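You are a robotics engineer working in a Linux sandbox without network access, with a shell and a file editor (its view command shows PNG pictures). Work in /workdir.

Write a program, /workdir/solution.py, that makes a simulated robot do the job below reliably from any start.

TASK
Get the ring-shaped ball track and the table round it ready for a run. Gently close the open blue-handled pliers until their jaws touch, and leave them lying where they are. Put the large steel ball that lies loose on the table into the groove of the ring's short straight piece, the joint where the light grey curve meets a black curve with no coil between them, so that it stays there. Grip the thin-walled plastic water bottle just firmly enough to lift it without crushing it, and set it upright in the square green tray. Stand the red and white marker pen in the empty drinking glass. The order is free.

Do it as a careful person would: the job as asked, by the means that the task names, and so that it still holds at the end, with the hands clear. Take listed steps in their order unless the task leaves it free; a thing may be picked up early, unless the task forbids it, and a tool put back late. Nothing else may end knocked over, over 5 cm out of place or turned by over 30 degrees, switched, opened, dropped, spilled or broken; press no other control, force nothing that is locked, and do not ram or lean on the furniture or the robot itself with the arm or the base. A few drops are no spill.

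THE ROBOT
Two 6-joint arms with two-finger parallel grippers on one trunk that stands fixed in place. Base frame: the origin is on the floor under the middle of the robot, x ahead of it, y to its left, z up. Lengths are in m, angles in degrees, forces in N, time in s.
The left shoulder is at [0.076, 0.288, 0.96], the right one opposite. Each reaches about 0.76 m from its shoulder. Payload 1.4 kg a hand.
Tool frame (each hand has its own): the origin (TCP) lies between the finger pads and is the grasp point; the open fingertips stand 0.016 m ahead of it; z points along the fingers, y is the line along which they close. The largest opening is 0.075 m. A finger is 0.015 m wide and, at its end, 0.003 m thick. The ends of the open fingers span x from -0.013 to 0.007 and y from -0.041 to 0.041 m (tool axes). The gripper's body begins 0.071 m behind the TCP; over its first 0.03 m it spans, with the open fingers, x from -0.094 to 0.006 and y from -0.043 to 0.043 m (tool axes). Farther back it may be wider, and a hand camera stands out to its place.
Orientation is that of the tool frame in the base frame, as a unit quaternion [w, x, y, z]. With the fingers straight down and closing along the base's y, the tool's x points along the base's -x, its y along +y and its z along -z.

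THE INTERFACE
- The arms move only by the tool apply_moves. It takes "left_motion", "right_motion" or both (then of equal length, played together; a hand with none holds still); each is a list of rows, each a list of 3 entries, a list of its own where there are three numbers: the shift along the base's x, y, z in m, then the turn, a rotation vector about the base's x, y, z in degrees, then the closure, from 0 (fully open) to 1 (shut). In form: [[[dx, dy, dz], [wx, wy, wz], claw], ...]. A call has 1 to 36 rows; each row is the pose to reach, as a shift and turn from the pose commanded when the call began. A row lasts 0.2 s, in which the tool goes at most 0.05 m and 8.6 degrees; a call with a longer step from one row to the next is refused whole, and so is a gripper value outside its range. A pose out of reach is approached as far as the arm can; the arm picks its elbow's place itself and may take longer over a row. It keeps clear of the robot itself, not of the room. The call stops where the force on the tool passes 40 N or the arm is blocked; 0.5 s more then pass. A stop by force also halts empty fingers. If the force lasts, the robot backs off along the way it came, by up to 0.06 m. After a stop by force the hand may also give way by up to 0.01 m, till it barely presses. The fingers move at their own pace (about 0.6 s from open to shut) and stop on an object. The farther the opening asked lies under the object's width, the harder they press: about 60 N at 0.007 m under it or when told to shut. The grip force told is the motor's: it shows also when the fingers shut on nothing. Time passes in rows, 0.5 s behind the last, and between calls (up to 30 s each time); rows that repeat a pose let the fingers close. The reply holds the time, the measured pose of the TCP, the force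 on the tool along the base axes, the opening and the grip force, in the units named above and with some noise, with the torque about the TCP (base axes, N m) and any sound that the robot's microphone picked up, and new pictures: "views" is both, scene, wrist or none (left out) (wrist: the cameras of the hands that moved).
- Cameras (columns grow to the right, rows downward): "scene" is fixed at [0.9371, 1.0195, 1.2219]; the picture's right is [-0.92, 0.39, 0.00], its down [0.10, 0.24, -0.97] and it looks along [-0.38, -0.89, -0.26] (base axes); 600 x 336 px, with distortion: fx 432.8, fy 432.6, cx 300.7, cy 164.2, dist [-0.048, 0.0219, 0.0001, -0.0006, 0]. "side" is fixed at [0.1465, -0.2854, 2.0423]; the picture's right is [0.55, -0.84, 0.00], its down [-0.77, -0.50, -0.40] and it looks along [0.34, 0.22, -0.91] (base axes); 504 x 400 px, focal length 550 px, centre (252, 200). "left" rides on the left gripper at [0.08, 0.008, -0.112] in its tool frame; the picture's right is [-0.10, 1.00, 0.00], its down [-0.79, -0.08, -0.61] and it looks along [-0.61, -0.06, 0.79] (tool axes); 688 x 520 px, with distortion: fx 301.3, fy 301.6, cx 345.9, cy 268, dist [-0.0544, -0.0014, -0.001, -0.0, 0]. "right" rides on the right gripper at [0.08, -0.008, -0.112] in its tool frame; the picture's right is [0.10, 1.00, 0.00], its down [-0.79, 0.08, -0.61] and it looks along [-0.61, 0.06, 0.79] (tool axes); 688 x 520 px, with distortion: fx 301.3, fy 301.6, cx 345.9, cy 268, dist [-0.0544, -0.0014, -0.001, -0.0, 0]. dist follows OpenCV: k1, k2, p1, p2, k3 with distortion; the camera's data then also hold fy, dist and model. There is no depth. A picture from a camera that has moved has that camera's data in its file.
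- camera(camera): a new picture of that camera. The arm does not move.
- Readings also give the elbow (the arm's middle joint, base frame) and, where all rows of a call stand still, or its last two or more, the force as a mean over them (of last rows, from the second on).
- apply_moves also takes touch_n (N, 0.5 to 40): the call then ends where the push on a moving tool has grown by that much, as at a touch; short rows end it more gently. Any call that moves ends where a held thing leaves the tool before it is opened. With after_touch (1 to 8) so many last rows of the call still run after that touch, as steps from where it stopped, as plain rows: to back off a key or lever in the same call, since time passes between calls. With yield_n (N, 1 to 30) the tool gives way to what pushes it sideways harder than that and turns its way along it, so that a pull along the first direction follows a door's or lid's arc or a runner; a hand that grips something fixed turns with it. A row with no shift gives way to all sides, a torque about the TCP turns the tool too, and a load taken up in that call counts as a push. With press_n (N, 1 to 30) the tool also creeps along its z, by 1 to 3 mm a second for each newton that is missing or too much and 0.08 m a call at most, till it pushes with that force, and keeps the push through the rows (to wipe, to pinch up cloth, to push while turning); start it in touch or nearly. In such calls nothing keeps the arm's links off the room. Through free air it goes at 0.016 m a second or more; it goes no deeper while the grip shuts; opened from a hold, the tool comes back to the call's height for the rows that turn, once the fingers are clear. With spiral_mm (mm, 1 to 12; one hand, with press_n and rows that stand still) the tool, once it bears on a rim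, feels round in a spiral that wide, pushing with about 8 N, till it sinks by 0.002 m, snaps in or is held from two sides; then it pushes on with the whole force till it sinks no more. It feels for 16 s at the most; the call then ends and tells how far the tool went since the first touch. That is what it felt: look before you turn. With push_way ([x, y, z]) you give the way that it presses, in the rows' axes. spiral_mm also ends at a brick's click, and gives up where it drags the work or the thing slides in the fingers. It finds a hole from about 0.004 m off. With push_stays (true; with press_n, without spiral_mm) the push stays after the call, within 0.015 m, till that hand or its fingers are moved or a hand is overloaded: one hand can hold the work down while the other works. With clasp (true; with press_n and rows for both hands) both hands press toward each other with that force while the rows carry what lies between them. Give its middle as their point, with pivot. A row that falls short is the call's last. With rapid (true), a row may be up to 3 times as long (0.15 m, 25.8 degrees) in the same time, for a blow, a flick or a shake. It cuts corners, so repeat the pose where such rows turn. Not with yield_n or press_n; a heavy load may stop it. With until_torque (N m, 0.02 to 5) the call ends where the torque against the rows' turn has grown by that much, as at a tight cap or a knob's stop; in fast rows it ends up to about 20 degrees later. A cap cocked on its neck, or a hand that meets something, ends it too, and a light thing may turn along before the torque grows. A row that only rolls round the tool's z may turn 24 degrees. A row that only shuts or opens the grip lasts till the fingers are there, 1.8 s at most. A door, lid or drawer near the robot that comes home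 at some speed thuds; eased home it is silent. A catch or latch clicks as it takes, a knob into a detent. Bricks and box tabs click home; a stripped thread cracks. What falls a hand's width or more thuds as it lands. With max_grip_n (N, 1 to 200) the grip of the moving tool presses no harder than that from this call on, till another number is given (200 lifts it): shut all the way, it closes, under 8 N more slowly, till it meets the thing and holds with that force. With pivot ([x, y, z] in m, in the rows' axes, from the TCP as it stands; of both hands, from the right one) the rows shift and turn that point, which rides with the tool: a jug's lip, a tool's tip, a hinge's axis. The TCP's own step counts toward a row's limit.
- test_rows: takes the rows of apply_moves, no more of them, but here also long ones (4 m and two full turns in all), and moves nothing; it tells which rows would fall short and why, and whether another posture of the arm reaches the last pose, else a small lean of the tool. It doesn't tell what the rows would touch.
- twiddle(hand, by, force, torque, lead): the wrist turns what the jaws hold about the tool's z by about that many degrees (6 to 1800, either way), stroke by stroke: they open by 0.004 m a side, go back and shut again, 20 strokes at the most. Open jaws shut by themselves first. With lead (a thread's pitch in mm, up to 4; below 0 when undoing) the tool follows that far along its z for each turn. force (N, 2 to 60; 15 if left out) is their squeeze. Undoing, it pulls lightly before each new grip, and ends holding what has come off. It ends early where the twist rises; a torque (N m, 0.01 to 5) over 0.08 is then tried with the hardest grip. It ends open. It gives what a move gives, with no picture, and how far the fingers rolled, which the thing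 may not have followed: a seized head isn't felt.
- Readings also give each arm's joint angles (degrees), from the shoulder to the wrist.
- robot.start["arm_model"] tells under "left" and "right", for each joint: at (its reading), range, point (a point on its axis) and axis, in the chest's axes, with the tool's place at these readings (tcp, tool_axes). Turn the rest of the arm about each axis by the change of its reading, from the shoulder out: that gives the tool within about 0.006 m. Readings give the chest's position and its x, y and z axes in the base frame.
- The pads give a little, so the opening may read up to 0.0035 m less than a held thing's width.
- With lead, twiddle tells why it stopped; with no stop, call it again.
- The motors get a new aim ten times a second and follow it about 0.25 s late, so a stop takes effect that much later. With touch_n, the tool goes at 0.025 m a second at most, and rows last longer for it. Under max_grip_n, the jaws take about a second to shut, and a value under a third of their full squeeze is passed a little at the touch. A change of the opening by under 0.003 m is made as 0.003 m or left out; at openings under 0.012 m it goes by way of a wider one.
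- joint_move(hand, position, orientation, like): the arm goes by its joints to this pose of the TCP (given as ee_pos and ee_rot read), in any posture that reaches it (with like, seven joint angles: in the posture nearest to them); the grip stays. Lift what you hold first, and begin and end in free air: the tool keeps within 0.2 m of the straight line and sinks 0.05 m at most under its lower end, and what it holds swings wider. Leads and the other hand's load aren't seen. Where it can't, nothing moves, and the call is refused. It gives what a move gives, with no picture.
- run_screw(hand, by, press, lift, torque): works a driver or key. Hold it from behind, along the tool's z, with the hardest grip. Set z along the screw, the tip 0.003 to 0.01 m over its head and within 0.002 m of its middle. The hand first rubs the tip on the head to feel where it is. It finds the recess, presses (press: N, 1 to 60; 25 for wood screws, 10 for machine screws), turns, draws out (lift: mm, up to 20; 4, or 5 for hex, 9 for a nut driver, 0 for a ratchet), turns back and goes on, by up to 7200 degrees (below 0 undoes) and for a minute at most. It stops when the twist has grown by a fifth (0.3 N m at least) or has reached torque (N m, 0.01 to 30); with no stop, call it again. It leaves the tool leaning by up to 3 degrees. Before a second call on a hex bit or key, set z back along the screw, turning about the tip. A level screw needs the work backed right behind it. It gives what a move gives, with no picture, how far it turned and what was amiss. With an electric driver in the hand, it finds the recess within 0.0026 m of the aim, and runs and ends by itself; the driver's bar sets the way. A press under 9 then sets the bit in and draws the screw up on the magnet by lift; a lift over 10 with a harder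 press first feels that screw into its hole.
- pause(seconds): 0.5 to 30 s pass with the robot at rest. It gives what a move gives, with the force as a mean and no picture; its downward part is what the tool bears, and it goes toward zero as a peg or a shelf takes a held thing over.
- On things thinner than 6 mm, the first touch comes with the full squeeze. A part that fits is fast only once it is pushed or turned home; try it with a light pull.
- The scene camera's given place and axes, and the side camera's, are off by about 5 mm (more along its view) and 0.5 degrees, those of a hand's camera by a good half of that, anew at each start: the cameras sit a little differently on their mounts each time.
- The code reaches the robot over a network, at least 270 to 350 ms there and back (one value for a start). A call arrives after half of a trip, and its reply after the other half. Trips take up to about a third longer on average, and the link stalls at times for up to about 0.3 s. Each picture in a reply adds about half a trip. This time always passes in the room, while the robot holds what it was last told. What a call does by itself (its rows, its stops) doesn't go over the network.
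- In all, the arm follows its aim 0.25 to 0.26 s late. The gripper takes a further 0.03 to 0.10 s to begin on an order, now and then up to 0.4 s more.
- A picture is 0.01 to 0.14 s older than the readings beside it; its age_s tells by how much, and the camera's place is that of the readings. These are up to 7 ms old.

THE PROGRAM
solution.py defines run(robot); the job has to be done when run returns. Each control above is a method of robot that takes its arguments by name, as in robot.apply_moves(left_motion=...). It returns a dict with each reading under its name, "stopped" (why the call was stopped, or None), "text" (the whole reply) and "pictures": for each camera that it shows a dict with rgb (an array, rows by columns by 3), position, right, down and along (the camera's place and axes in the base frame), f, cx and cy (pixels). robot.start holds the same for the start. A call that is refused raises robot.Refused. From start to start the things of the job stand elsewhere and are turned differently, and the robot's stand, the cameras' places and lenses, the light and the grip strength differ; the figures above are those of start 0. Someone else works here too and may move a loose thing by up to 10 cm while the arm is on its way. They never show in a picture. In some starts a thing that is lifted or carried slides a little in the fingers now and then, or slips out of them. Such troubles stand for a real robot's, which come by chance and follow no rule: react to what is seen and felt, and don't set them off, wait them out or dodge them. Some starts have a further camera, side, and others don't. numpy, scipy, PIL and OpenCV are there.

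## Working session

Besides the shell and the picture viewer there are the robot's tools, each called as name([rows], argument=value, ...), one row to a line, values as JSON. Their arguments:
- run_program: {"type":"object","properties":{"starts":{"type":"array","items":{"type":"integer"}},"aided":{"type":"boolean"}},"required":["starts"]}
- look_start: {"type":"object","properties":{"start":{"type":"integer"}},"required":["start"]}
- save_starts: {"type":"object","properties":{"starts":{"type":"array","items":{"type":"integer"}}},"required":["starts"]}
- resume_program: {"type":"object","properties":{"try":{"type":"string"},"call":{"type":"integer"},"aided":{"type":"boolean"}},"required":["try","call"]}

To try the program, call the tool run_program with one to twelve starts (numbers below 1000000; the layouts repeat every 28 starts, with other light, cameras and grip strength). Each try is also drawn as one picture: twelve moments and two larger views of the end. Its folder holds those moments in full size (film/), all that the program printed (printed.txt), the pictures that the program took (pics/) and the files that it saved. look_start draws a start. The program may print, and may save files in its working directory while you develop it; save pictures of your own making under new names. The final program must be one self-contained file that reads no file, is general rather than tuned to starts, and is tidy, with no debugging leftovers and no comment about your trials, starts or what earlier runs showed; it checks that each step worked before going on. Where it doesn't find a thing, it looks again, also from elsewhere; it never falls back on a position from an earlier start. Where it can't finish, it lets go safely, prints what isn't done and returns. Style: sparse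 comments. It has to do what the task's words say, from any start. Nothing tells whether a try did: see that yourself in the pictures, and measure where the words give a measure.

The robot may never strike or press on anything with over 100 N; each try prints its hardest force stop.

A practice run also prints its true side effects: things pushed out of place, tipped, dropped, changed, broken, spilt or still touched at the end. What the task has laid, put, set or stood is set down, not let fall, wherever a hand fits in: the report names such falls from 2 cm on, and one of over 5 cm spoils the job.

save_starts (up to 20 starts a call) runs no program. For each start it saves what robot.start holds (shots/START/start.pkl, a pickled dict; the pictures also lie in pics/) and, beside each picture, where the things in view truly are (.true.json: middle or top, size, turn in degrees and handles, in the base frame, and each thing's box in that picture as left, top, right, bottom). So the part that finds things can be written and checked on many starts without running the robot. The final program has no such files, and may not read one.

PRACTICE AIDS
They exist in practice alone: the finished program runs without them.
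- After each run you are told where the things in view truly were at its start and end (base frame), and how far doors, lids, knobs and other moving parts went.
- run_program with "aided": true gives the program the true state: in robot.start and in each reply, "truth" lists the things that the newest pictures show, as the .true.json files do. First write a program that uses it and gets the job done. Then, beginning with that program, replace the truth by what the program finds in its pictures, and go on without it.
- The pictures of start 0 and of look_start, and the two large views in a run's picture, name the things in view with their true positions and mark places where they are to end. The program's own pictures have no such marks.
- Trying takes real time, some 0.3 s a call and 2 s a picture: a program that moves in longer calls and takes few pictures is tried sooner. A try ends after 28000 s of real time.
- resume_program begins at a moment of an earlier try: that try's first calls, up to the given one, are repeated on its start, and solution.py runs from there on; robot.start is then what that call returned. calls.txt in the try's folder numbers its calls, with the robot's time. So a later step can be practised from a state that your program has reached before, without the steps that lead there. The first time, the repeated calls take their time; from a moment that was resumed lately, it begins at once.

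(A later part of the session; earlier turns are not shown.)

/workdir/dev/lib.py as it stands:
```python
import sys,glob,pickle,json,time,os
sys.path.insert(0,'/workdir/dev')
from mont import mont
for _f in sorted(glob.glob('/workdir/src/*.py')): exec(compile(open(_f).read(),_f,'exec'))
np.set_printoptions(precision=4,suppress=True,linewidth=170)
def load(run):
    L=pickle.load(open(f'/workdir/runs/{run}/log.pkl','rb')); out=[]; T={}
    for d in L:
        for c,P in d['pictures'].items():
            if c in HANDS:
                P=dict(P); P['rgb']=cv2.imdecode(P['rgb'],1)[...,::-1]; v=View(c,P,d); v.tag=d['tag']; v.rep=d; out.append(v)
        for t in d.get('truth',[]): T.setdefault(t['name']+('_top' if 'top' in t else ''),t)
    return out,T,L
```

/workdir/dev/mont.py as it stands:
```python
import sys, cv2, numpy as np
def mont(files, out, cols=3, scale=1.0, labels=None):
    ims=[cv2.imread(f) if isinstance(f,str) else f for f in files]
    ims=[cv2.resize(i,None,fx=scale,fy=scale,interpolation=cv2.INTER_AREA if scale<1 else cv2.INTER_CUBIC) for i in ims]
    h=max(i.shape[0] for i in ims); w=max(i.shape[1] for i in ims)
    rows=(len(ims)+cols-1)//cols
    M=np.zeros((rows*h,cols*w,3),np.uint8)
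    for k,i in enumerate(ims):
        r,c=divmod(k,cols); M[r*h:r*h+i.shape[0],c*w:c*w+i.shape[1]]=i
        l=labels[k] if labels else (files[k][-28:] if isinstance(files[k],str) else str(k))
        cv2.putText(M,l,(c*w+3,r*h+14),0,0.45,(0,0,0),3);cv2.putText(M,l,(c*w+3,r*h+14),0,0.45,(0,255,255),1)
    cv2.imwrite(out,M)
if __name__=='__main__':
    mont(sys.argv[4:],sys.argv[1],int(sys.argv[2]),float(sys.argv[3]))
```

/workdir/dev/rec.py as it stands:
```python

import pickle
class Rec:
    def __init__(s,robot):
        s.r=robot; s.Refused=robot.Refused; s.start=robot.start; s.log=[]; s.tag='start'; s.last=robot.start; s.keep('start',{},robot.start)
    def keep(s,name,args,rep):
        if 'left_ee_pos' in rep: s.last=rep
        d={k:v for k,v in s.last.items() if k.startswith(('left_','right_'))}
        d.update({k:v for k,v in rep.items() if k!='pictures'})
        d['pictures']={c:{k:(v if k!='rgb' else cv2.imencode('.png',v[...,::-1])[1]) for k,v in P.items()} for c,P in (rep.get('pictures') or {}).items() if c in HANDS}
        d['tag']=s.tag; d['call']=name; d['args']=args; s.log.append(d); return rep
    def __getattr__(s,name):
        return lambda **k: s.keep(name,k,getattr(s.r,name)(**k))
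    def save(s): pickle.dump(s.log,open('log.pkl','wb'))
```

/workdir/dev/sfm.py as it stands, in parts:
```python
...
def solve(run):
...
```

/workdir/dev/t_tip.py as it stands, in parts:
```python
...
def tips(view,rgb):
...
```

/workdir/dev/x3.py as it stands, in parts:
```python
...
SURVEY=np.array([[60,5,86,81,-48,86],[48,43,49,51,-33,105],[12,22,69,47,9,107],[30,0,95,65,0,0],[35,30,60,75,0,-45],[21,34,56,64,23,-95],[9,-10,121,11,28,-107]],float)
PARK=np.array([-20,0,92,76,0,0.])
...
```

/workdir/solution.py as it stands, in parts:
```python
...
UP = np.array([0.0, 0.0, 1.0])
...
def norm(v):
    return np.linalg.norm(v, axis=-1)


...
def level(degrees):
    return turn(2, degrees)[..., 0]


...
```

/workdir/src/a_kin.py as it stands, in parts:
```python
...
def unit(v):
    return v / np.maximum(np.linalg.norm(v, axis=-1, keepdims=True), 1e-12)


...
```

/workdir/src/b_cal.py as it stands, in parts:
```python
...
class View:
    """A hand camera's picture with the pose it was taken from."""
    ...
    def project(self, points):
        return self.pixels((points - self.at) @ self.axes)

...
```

```bash
cd /workdir; cat runs/007_start0/out.txt | sed 's/  */ /g; s/None//'
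```

```text
jm 7.4 dq [ 0.23 0.41 -0.72 -0.19 -0.03 0.29] dp [1.1 3. 0.3] z 0.8897 F [-8.8, -6.9, -2.1] 
pause 10.3 dq [ 0.23 0.41 -0.62 -0.19 -0.03 0.29] dp [1. 3. 0.] z 0.89 F [-3.6, -2.4, -0.5] 
[0, 0, -0.04] 12.4 dq [ 0.13 0.85 0.3 -0.05 -0.03 0.19] dp [-2.8 -0.6 -9.8] z 0.8598 F [0.2, -0.8, 2.4] 
pause 15.2 dq [ 0.13 0.75 0.2 0.05 -0.03 0.19] dp [-2.6 -0.6 -9.5] z 0.8595 F [-0.3, 0.8, 1.8] 
[0, 0, -0.002] 16.7 dq [ 0.13 0.73 0.5 -0.33 -0.03 0.19] dp [ -2.6 -0.6 -10.3] z 0.8583 F [0.1, -0.2, 1.9] 
[0, 0, -0.002] 18.2 dq [ 0.13 0.82 -0.01 -0.01 -0.03 0.09] dp [-1.6 0.4 -8.3] z 0.8543 F [-0.6, 0.7, 2.3] 
[0, 0, -0.002] 19.7 dq [ 0.13 0.92 -0.13 0.01 0.07 0.09] dp [-1.6 0.1 -7.9] z 0.8519 F [0.0, 0.0, 1.3] 
[0, 0, 0.003] 21.1 dq [ 0.03 0.68 -0.56 0.58 0.07 0.09] dp [-1.5 -0.1 -4.9] z 0.8519 F [-3.1, -2.9, 0.1] 
[0, 0, 0.003] 22.6 dq [ 0.13 0.55 -0.8 0.75 -0.03 0.09] dp [-0.9 0.5 -2.1] z 0.8521 F [-4.0, -3.8, -0.4] 
[0, 0, 0.003] 24.1 dq [ 0.13 0.43 -1.06 0.83 -0.03 0.09] dp [-0.2 1. 0.8] z 0.8522 F [-5.2, -3.6, -0.7] 
[0, 0, 0.003] 25.6 dq [ 0.13 0.32 -0.83 0.82 -0.03 0.09] dp [-0.9 0.8 0.5] z 0.8555 F [-4.5, -2.9, -0.6] 
[0, 0, 0.003] 27.0 dq [ 0.13 0.21 -1.13 0.81 -0.03 0.09] dp [0.2 1.6 2.8] z 0.8562 F [-4.4, -2.4, -1.5] 
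[0, 0, 0.003] 28.5 dq [ 0.13 0.12 -1.24 1.02 -0.03 0.09] dp [0.5 1.5 4.7] z 0.8573 F [-3.2, -2.0, -0.8] 
[0, 0, 0.003] 30.0 dq [ 0.13 0.04 -1.27 0.93 -0.03 0.09] dp [0.9 1.6 5.5] z 0.8595 F [-2.8, -3.6, -1.1] 
[0, 0, -0.003] 31.5 dq [ 0.13 0.12 -0.84 0.42 -0.03 0.09] dp [0.8 1.8 2.5] z 0.8595 F [1.0, 0.6, 0.1] 
[0, 0, -0.003] 33.0 dq [ 0.03 0.21 -0.33 0.11 -0.03 0.09] dp [-0. 0.9 -0.7] z 0.8597 F [2.9, 2.3, 1.4] 
[0, 0, -0.003] 34.5 dq [ 0.03 0.32 0.17 -0.28 -0.03 0.09] dp [-0.7 0.4 -3.7] z 0.8597 F [1.2, 0.5, 1.0] 
[0, 0, -0.003] 36.0 dq [ 0.03 0.43 0.04 -0.27 0.07 0.09] dp [-0.4 0.3 -4.5] z 0.8575 F [0.9, 0.5, 0.1] 
[0, 0, -0.003] 37.4 dq [ 0.03 0.55 -0.1 -0.15 0.07 0.09] dp [-0.3 0.2 -5. ] z 0.855 F [2.4, 1.4, 1.1] 
[0, 0, -0.003] 38.9 dq [ 0.03 0.68 -0.16 -0.02 0.07 0.09] dp [-0.7 0.2 -6.3] z 0.8533 F [1.7, 1.2, 0.7] 
[0, 0, -0.003] 40.4 dq [ 0.03 0.82 0.07 -0.19 0.07 0.09] dp [-1.2 -0.4 -8.4] z 0.8524 F [1.0, 0.8, 2.0] 
[0.003, 0, 0] 41.9 dq [-0.06 1.14 -1.3 0.55 0.08 0.14] dp [ 1.5 0.4 -4.4] z 0.8484 F [-4.5, -2.7, 0.7] 
[0.003, 0, 0] 43.3 dq [-0.14 1.2 -1.53 1.03 0.18 0.18] dp [ 0.6 -0.4 -4.9] z 0.8489 F [-7.3, -3.7, 0.3] 
[0.003, 0, 0] 44.8 dq [-0.21 0.8 -0.54 0.45 0.28 0.23] dp [-0.1 -1.4 -5.3] z 0.8493 F [-5.8, -1.9, 0.1] 
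[0.003, 0, 0] 46.3 dq [-0.29 1.04 -0.94 0.61 0.38 0.27] dp [ 0.9 -1.8 -4.9] z 0.8489 F [-8.4, -4.7, -0.6] 
[-0.003, 0, 0] 47.8 dq [-0.11 0.2 0.56 -0.15 0.28 0.23] dp [-1.2 -1.7 -4.7] z 0.8487 F [2.3, 1.7, 0.1] 
[-0.003, 0, 0] 49.2 dq [-0.04 -0.6 0.47 -0.37 0.18 0.08] dp [0.3 0.4 4. ] z 0.84 F [5.0, 3.1, 0.0] 
[-0.003, 0, 0] 50.7 dq [ 0.04 -1.26 0.7 -0.65 0.08 -0.06] dp [1.5 1.7 9.5] z 0.8345 F [6.1, 4.4, -1.5] 
[-0.003, 0, 0] 52.2 dq [ 0.13 -1.18 0.87 -0.69 0.07 -0.11] dp [-0. 2. 8.2] z 0.8358 F [7.8, 4.3, 0.0] 
[-0.003, 0, 0] 53.7 dq [ 0.21 -1.08 0.48 -0.6 -0.03 -0.16] dp [0.7 2.7 8.3] z 0.8357 F [7.1, 3.8, -0.1] 
pause 56.5 dq [ 0.21 -0.98 0.48 -0.6 -0.03 -0.16] dp [0.8 2.6 8.2] z 0.8358 F [5.6, 4.0, -1.2] 
touch4[0, 0, -0.05] 57.8 dq [ 0.11 2.53 4.73 -7.86 -0.03 -0.26] dp [ 0.4 1.6 -39.6] z 0.8336 F [4.6, 3.1, 0.6] stopped in row 2 (right hand): the force on the tool changed by as much as was asked; the commanded pose now lies on the row's line, as far along as the tool got
still[0, 0, 0] 59.2 dq [ 0.11 2.53 3.83 -7.16 -0.03 -0.26] dp [ 1.3 1.8 -35.8] z 0.8298 F [1.6, 1.2, 0.1] 
touch6[0, 0, -0.08479999999999999] 60.5 dq [ 0.11 12.08 5.38 -18.16 -0.03 -0.26] dp [ 0.8 1.5 -120.8] z 0.83 F [-3.7, -2.9, -0.3] stopped in row 2 (right hand): the force on the tool changed by as much as was asked; the commanded pose now lies on the row's line, as far along as the tool got
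time: 60.5
left_ee_pos: [0.3176, 0.3944, 1.03]
left_ee_rot: [0.101, -0.175, 0.979, 0.021]
left_wrist_force: [0.0, 0.4, -0.2]
left_wrist_torque: [-0.01, -0.01, 0.0]
left_finger_gap: 0.075
left_grip_for
still[0, 0, 0] 62.5 dq [ 0.11 12.18 4.98 -17.16 -0.03 -0.26] dp [ -0.9 0.1 -120.8] z 0.83 F [2.8, 2.7, 0.6] 
up[0, 0, 0.05] 64.6 dq [ 0.04 -0.58 -1.16 0.64 0. -0.21] dp [ 2.5 2. 11.6] z 0.8684 F [-0.3, 0.2, -1.7] 
right hand would fall short: row 2 (row 2: the arm is stretched; short by 0.274 m and 0.0 degrees; no clear posture reaches the last pose from here)
```

View /tmp/a.png

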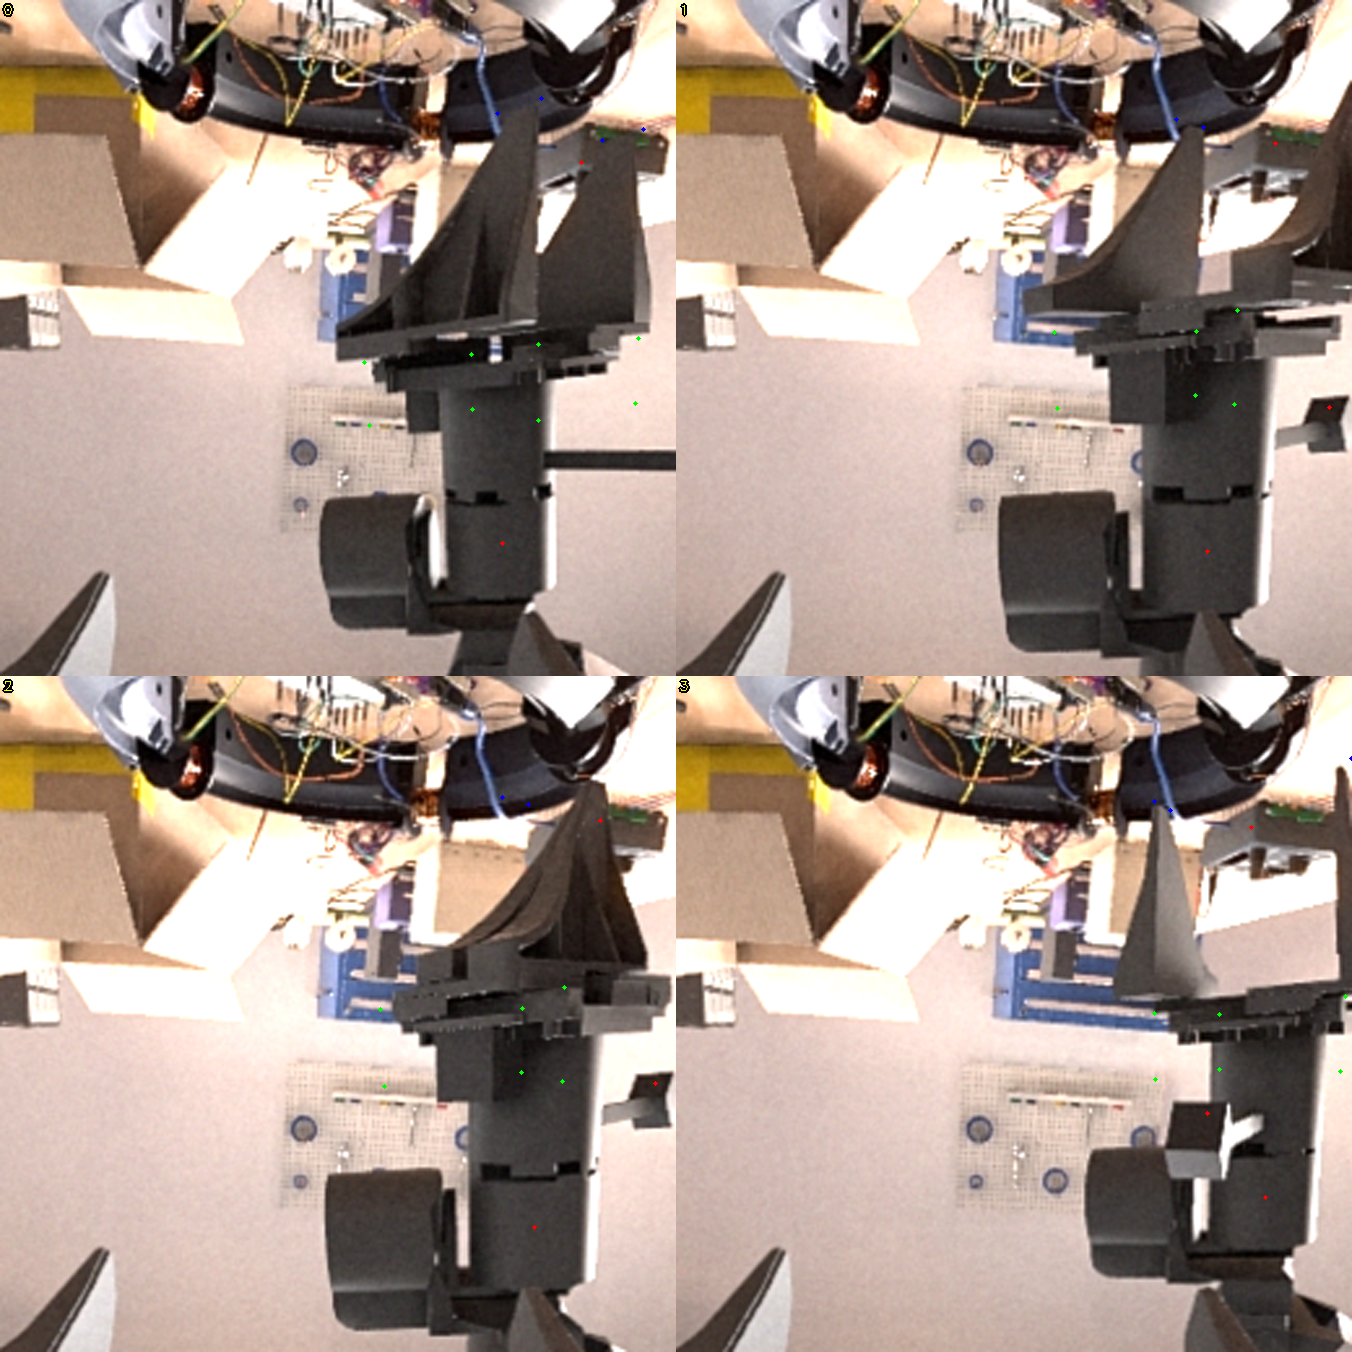

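```bash
cd /workdir
cat > dev/t_ring.py <<'E'
exec(open('/workdir/dev/lib.py').read())
Vs,T,L=load('005_start1'); Vs=[v for v in Vs if v.tag=='view']; E,P=pickle.load(open('/workdir/dev/005_start1.cal','rb'))
for v,(a,r) in zip(Vs,P): v.at,v.axes=a,r
g=np.array(T['straight track groove_top']['top'])
def warp(v,o,ex,ey,xs,ys):
    X=o+xs[None,:,None]*ex+ys[:,None,None]*ey; u=v.project(X).astype(np.float32)
    return cv2.remap(v.rgb[...,::-1],u[...,0],u[...,1],cv2.INTER_CUBIC)
def gridded(im,xs,ys,step=0.01):
    im=(255*(im/255.)**0.6).astype(np.uint8)
    for a in np.arange(-0.3,1,step):
        for b in np.arange(-0.3,1,step):
            i=(a-xs[0])/(xs[1]-xs[0]); j=(b-ys[0])/(ys[1]-ys[0])
            if 0<=i<len(xs) and 0<=j<len(ys): cv2.circle(im,(round(i),round(j)),2 if abs(a)<1e-6 or abs(b)<1e-6 else 1,(0,0,255),-1)
    return im
if __name__=='__main__':
    close=[v for v in Vs if norm(v.at-g)<0.235]; ex,ey=level(-10),level(80)
    for v in close: print(v.hand,np.round([(v.at-g)@ex,(v.at-g)@ey,(v.at-g)[2]],3))
    xs=np.arange(-0.055,0.055,0.00025); ys=np.arange(0.045,-0.05,-0.00025)
    ims=[gridded(warp(v,g-0.02*ex,ey,UP,xs,ys),xs,ys) for v in close[:9]]
    mont(ims,'/tmp/a.png',3,1)
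E
python3 dev/t_ring.py
```

```text
left [-0.116  0.104  0.16 ]
left [-0.053 -0.035  0.189]
left [-0.104  0.132  0.151]
left [-0.089  0.155  0.137]
left [-0.145  0.111  0.111]
left [-0.139 -0.033  0.142]
left [-0.156 -0.029  0.144]
left [-0.018  0.091  0.189]
```

View /tmp/a.png

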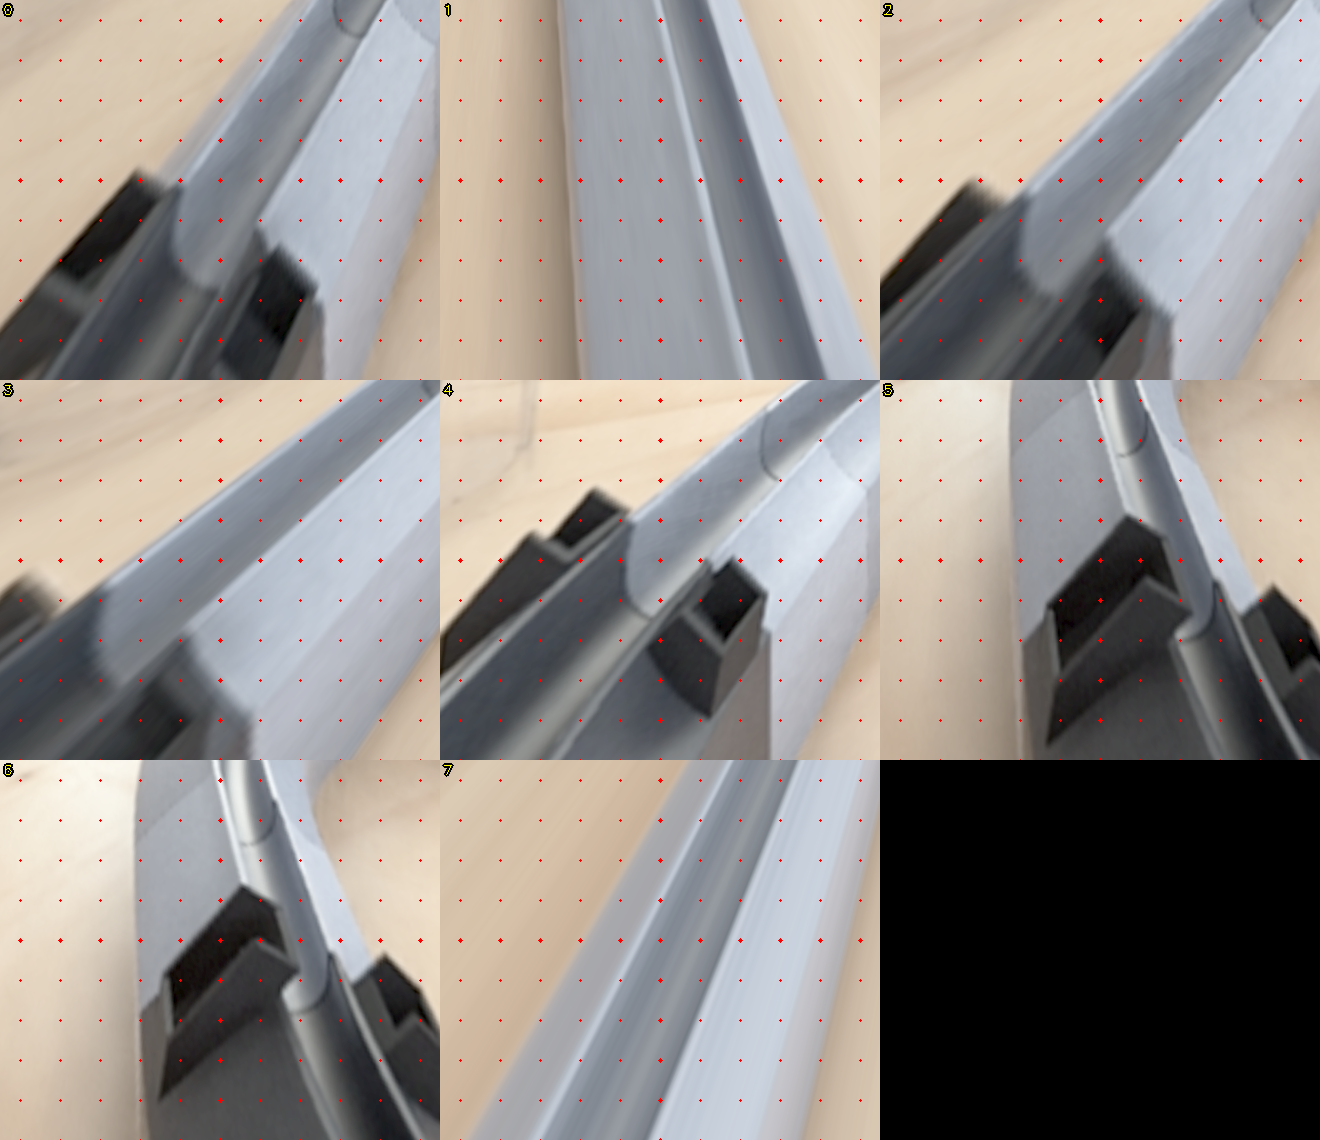

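```bash
cd /workdir; cat > dev/t_ring2.py <<'E'
exec(open('/workdir/dev/t_ring.py').read().split("if __name__")[0])
close=[v for v in Vs if norm(v.at-g)<0.235]; ex,ey=level(-10),level(80)
picks={'inlip':{0:(260,232),2:(228,238),3:(188,252),4:(270,182),5:(336,203),6:(331,195)},'outlip':{0:(181,188),2:(150,195),3:(108,205),4:(191,143),5:(293,258),6:(283,228)},
'inshoulder':{0:(322,305),2:(293,315),3:(250,338),4:(328,252)},'far_out':{4:(325,28),5:(235,75),6:(240,83)},'outbr':{5:(250,135),6:(243,125),4:(155,110),0:(138,172)},'inbr':{4:(293,177),5:(395,208),6:(385,195),0:(278,250)}}
for n,pk in picks.items():
    ts=np.array([close[k].at for k in pk]); ds=unit(np.array([g-0.02*ex+ey*(u-220)*0.00025+UP*(180-w)*0.00025 for u,w in pk.values()])-ts)
    A=np.eye(3)-ds[:,:,None]*ds[:,None]; x=np.linalg.solve(A.sum(0),np.einsum('nij,nj->i',A,ts))
    print(n,np.round(np.array([(x-g)@ex,(x-g)@ey,x[2]-0.748])*1e3,1),np.round(norm(np.cross(x-ts,ds))*1e3,1))
    if n=='inlip': o=x
o=o*[1,1,0]+UP*0.748
xs=np.arange(-0.055,0.035,0.0002); ys=np.arange(0.085,-0.005,-0.0002)
ims=[gridded(warp(close[k],o,ey,UP,xs,ys),xs,ys) for k in(0,4,6)]+[gridded(warp(close[k],o+0.04*ex,ey,UP,xs,ys),xs,ys) for k in(0,4,6)]
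xs=np.arange(-0.2,0.25,0.001); ys=np.arange(0.38,-0.07,-0.001)
far=sorted([v for v in Vs if v.hand=='left'],key=lambda v:-unit(v.at-o-0.15*ey)[2])
ims+=[gridded(warp(v,o+UP*0.05,ex,ey,xs,ys),xs,ys,0.02) for v in far[:3]]
mont(ims,'/tmp/a.png',3,1)
E
python3 dev/t_ring2.py
```

```text
inlip [-32.9  22.3  53.6] [0.5 0.5 0.2 0.3 0.3 0.2]
outlip [-37.2   7.1  61.8] [4.2 4.3 4.6 3.4 9.  7.3]
inshoulder [-33.5  36.4  38.6] [0.1 0.1 0.4 0.5]
far_out [-4.8  9.1 60.9] [10.2  4.8  5.4]
outbr [-37.3   1.5  73.3] [0.2 0.2 0.2 0.3]
inbr [-38.5  31.7  59.5] [0.4 0.3 0.1 0. ]
```

View /tmp/a.png

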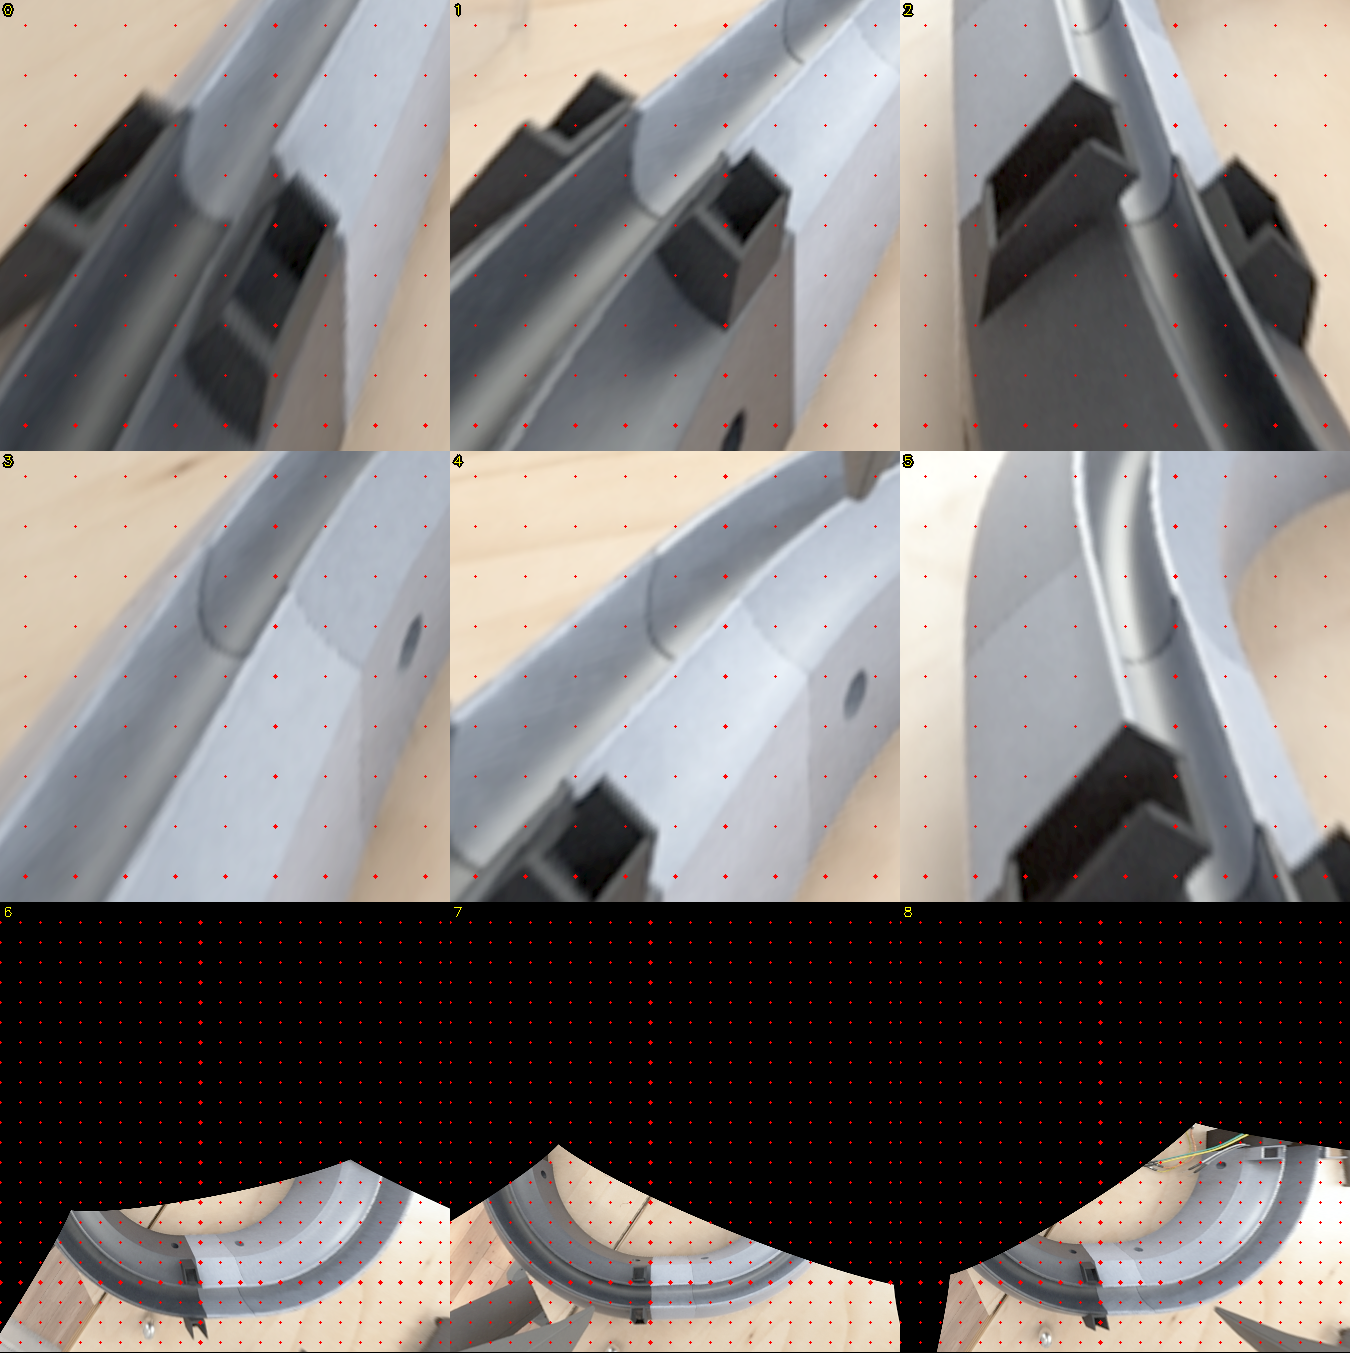

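```bash
cd /workdir
cat > dev/t_obj.py <<'E'
exec(open('/workdir/dev/t_ring.py').read().split("if __name__")[0])
off=np.array([-0.0105,0.0135,-0.002])
def best(o,n,key): return sorted([v for v in Vs if (lambda u:30<u[0]<650 and 40<u[1]<205)(v.project(o))],key=lambda v:key(v))[:n]
ims=[]
o=np.array(T['pliers handle']['pivot'])+off; ex,ey=level(-32.5),level(57.5)
xs=np.arange(-0.11,0.06,0.0003); ys=np.arange(0.06,-0.06,-0.0003)
ims+=[gridded(warp(v,o,ex,ey,xs,ys),xs,ys) for v in best(o,3,lambda v:norm(v.at-o)/unit(v.at-o)[2]**2)]
o=np.array(T['marker pen']['centre'])+off; ex,ey=level(29),level(119); xs=np.arange(-0.085,0.085,0.0003)
ims+=[gridded(warp(v,o,ex,ey,xs,ys),xs,ys) for v in best(o,1,lambda v:norm(v.at-o)/unit(v.at-o)[2]**2)]
o=np.array(T['rinsing glass']['centre'])+off; o[2]=0.748+0.092
ims+=[gridded(warp(v,o,ex,ey,xs,ys),xs,ys) for v in best(o,2,lambda v:norm(v.at-o)/unit(v.at-o)[2]**2)]
mont(ims,'/tmp/a.png',3,1)
d=pickle.load(open('/workdir/shots/4/start.pkl','rb')); P=d['pictures']['scene']
v=View('left',P,d); o=np.array([t for t in json.load(open('/workdir/shots/4/pics/000_scene.true.json'))['things'] if t['name']=='water bottle'][0]['centre']); o[2]=0.75
xs=np.arange(-0.06,0.16,0.0005); ys=np.arange(0.24,-0.02,-0.0005); e=unit(np.cross(o-v.at,UP))
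cv2.imwrite('/tmp/b.png',gridded(warp(v,o,e,UP,xs,ys),xs,ys))
E
python3 dev/t_obj.py
```

```text
(no output)
```

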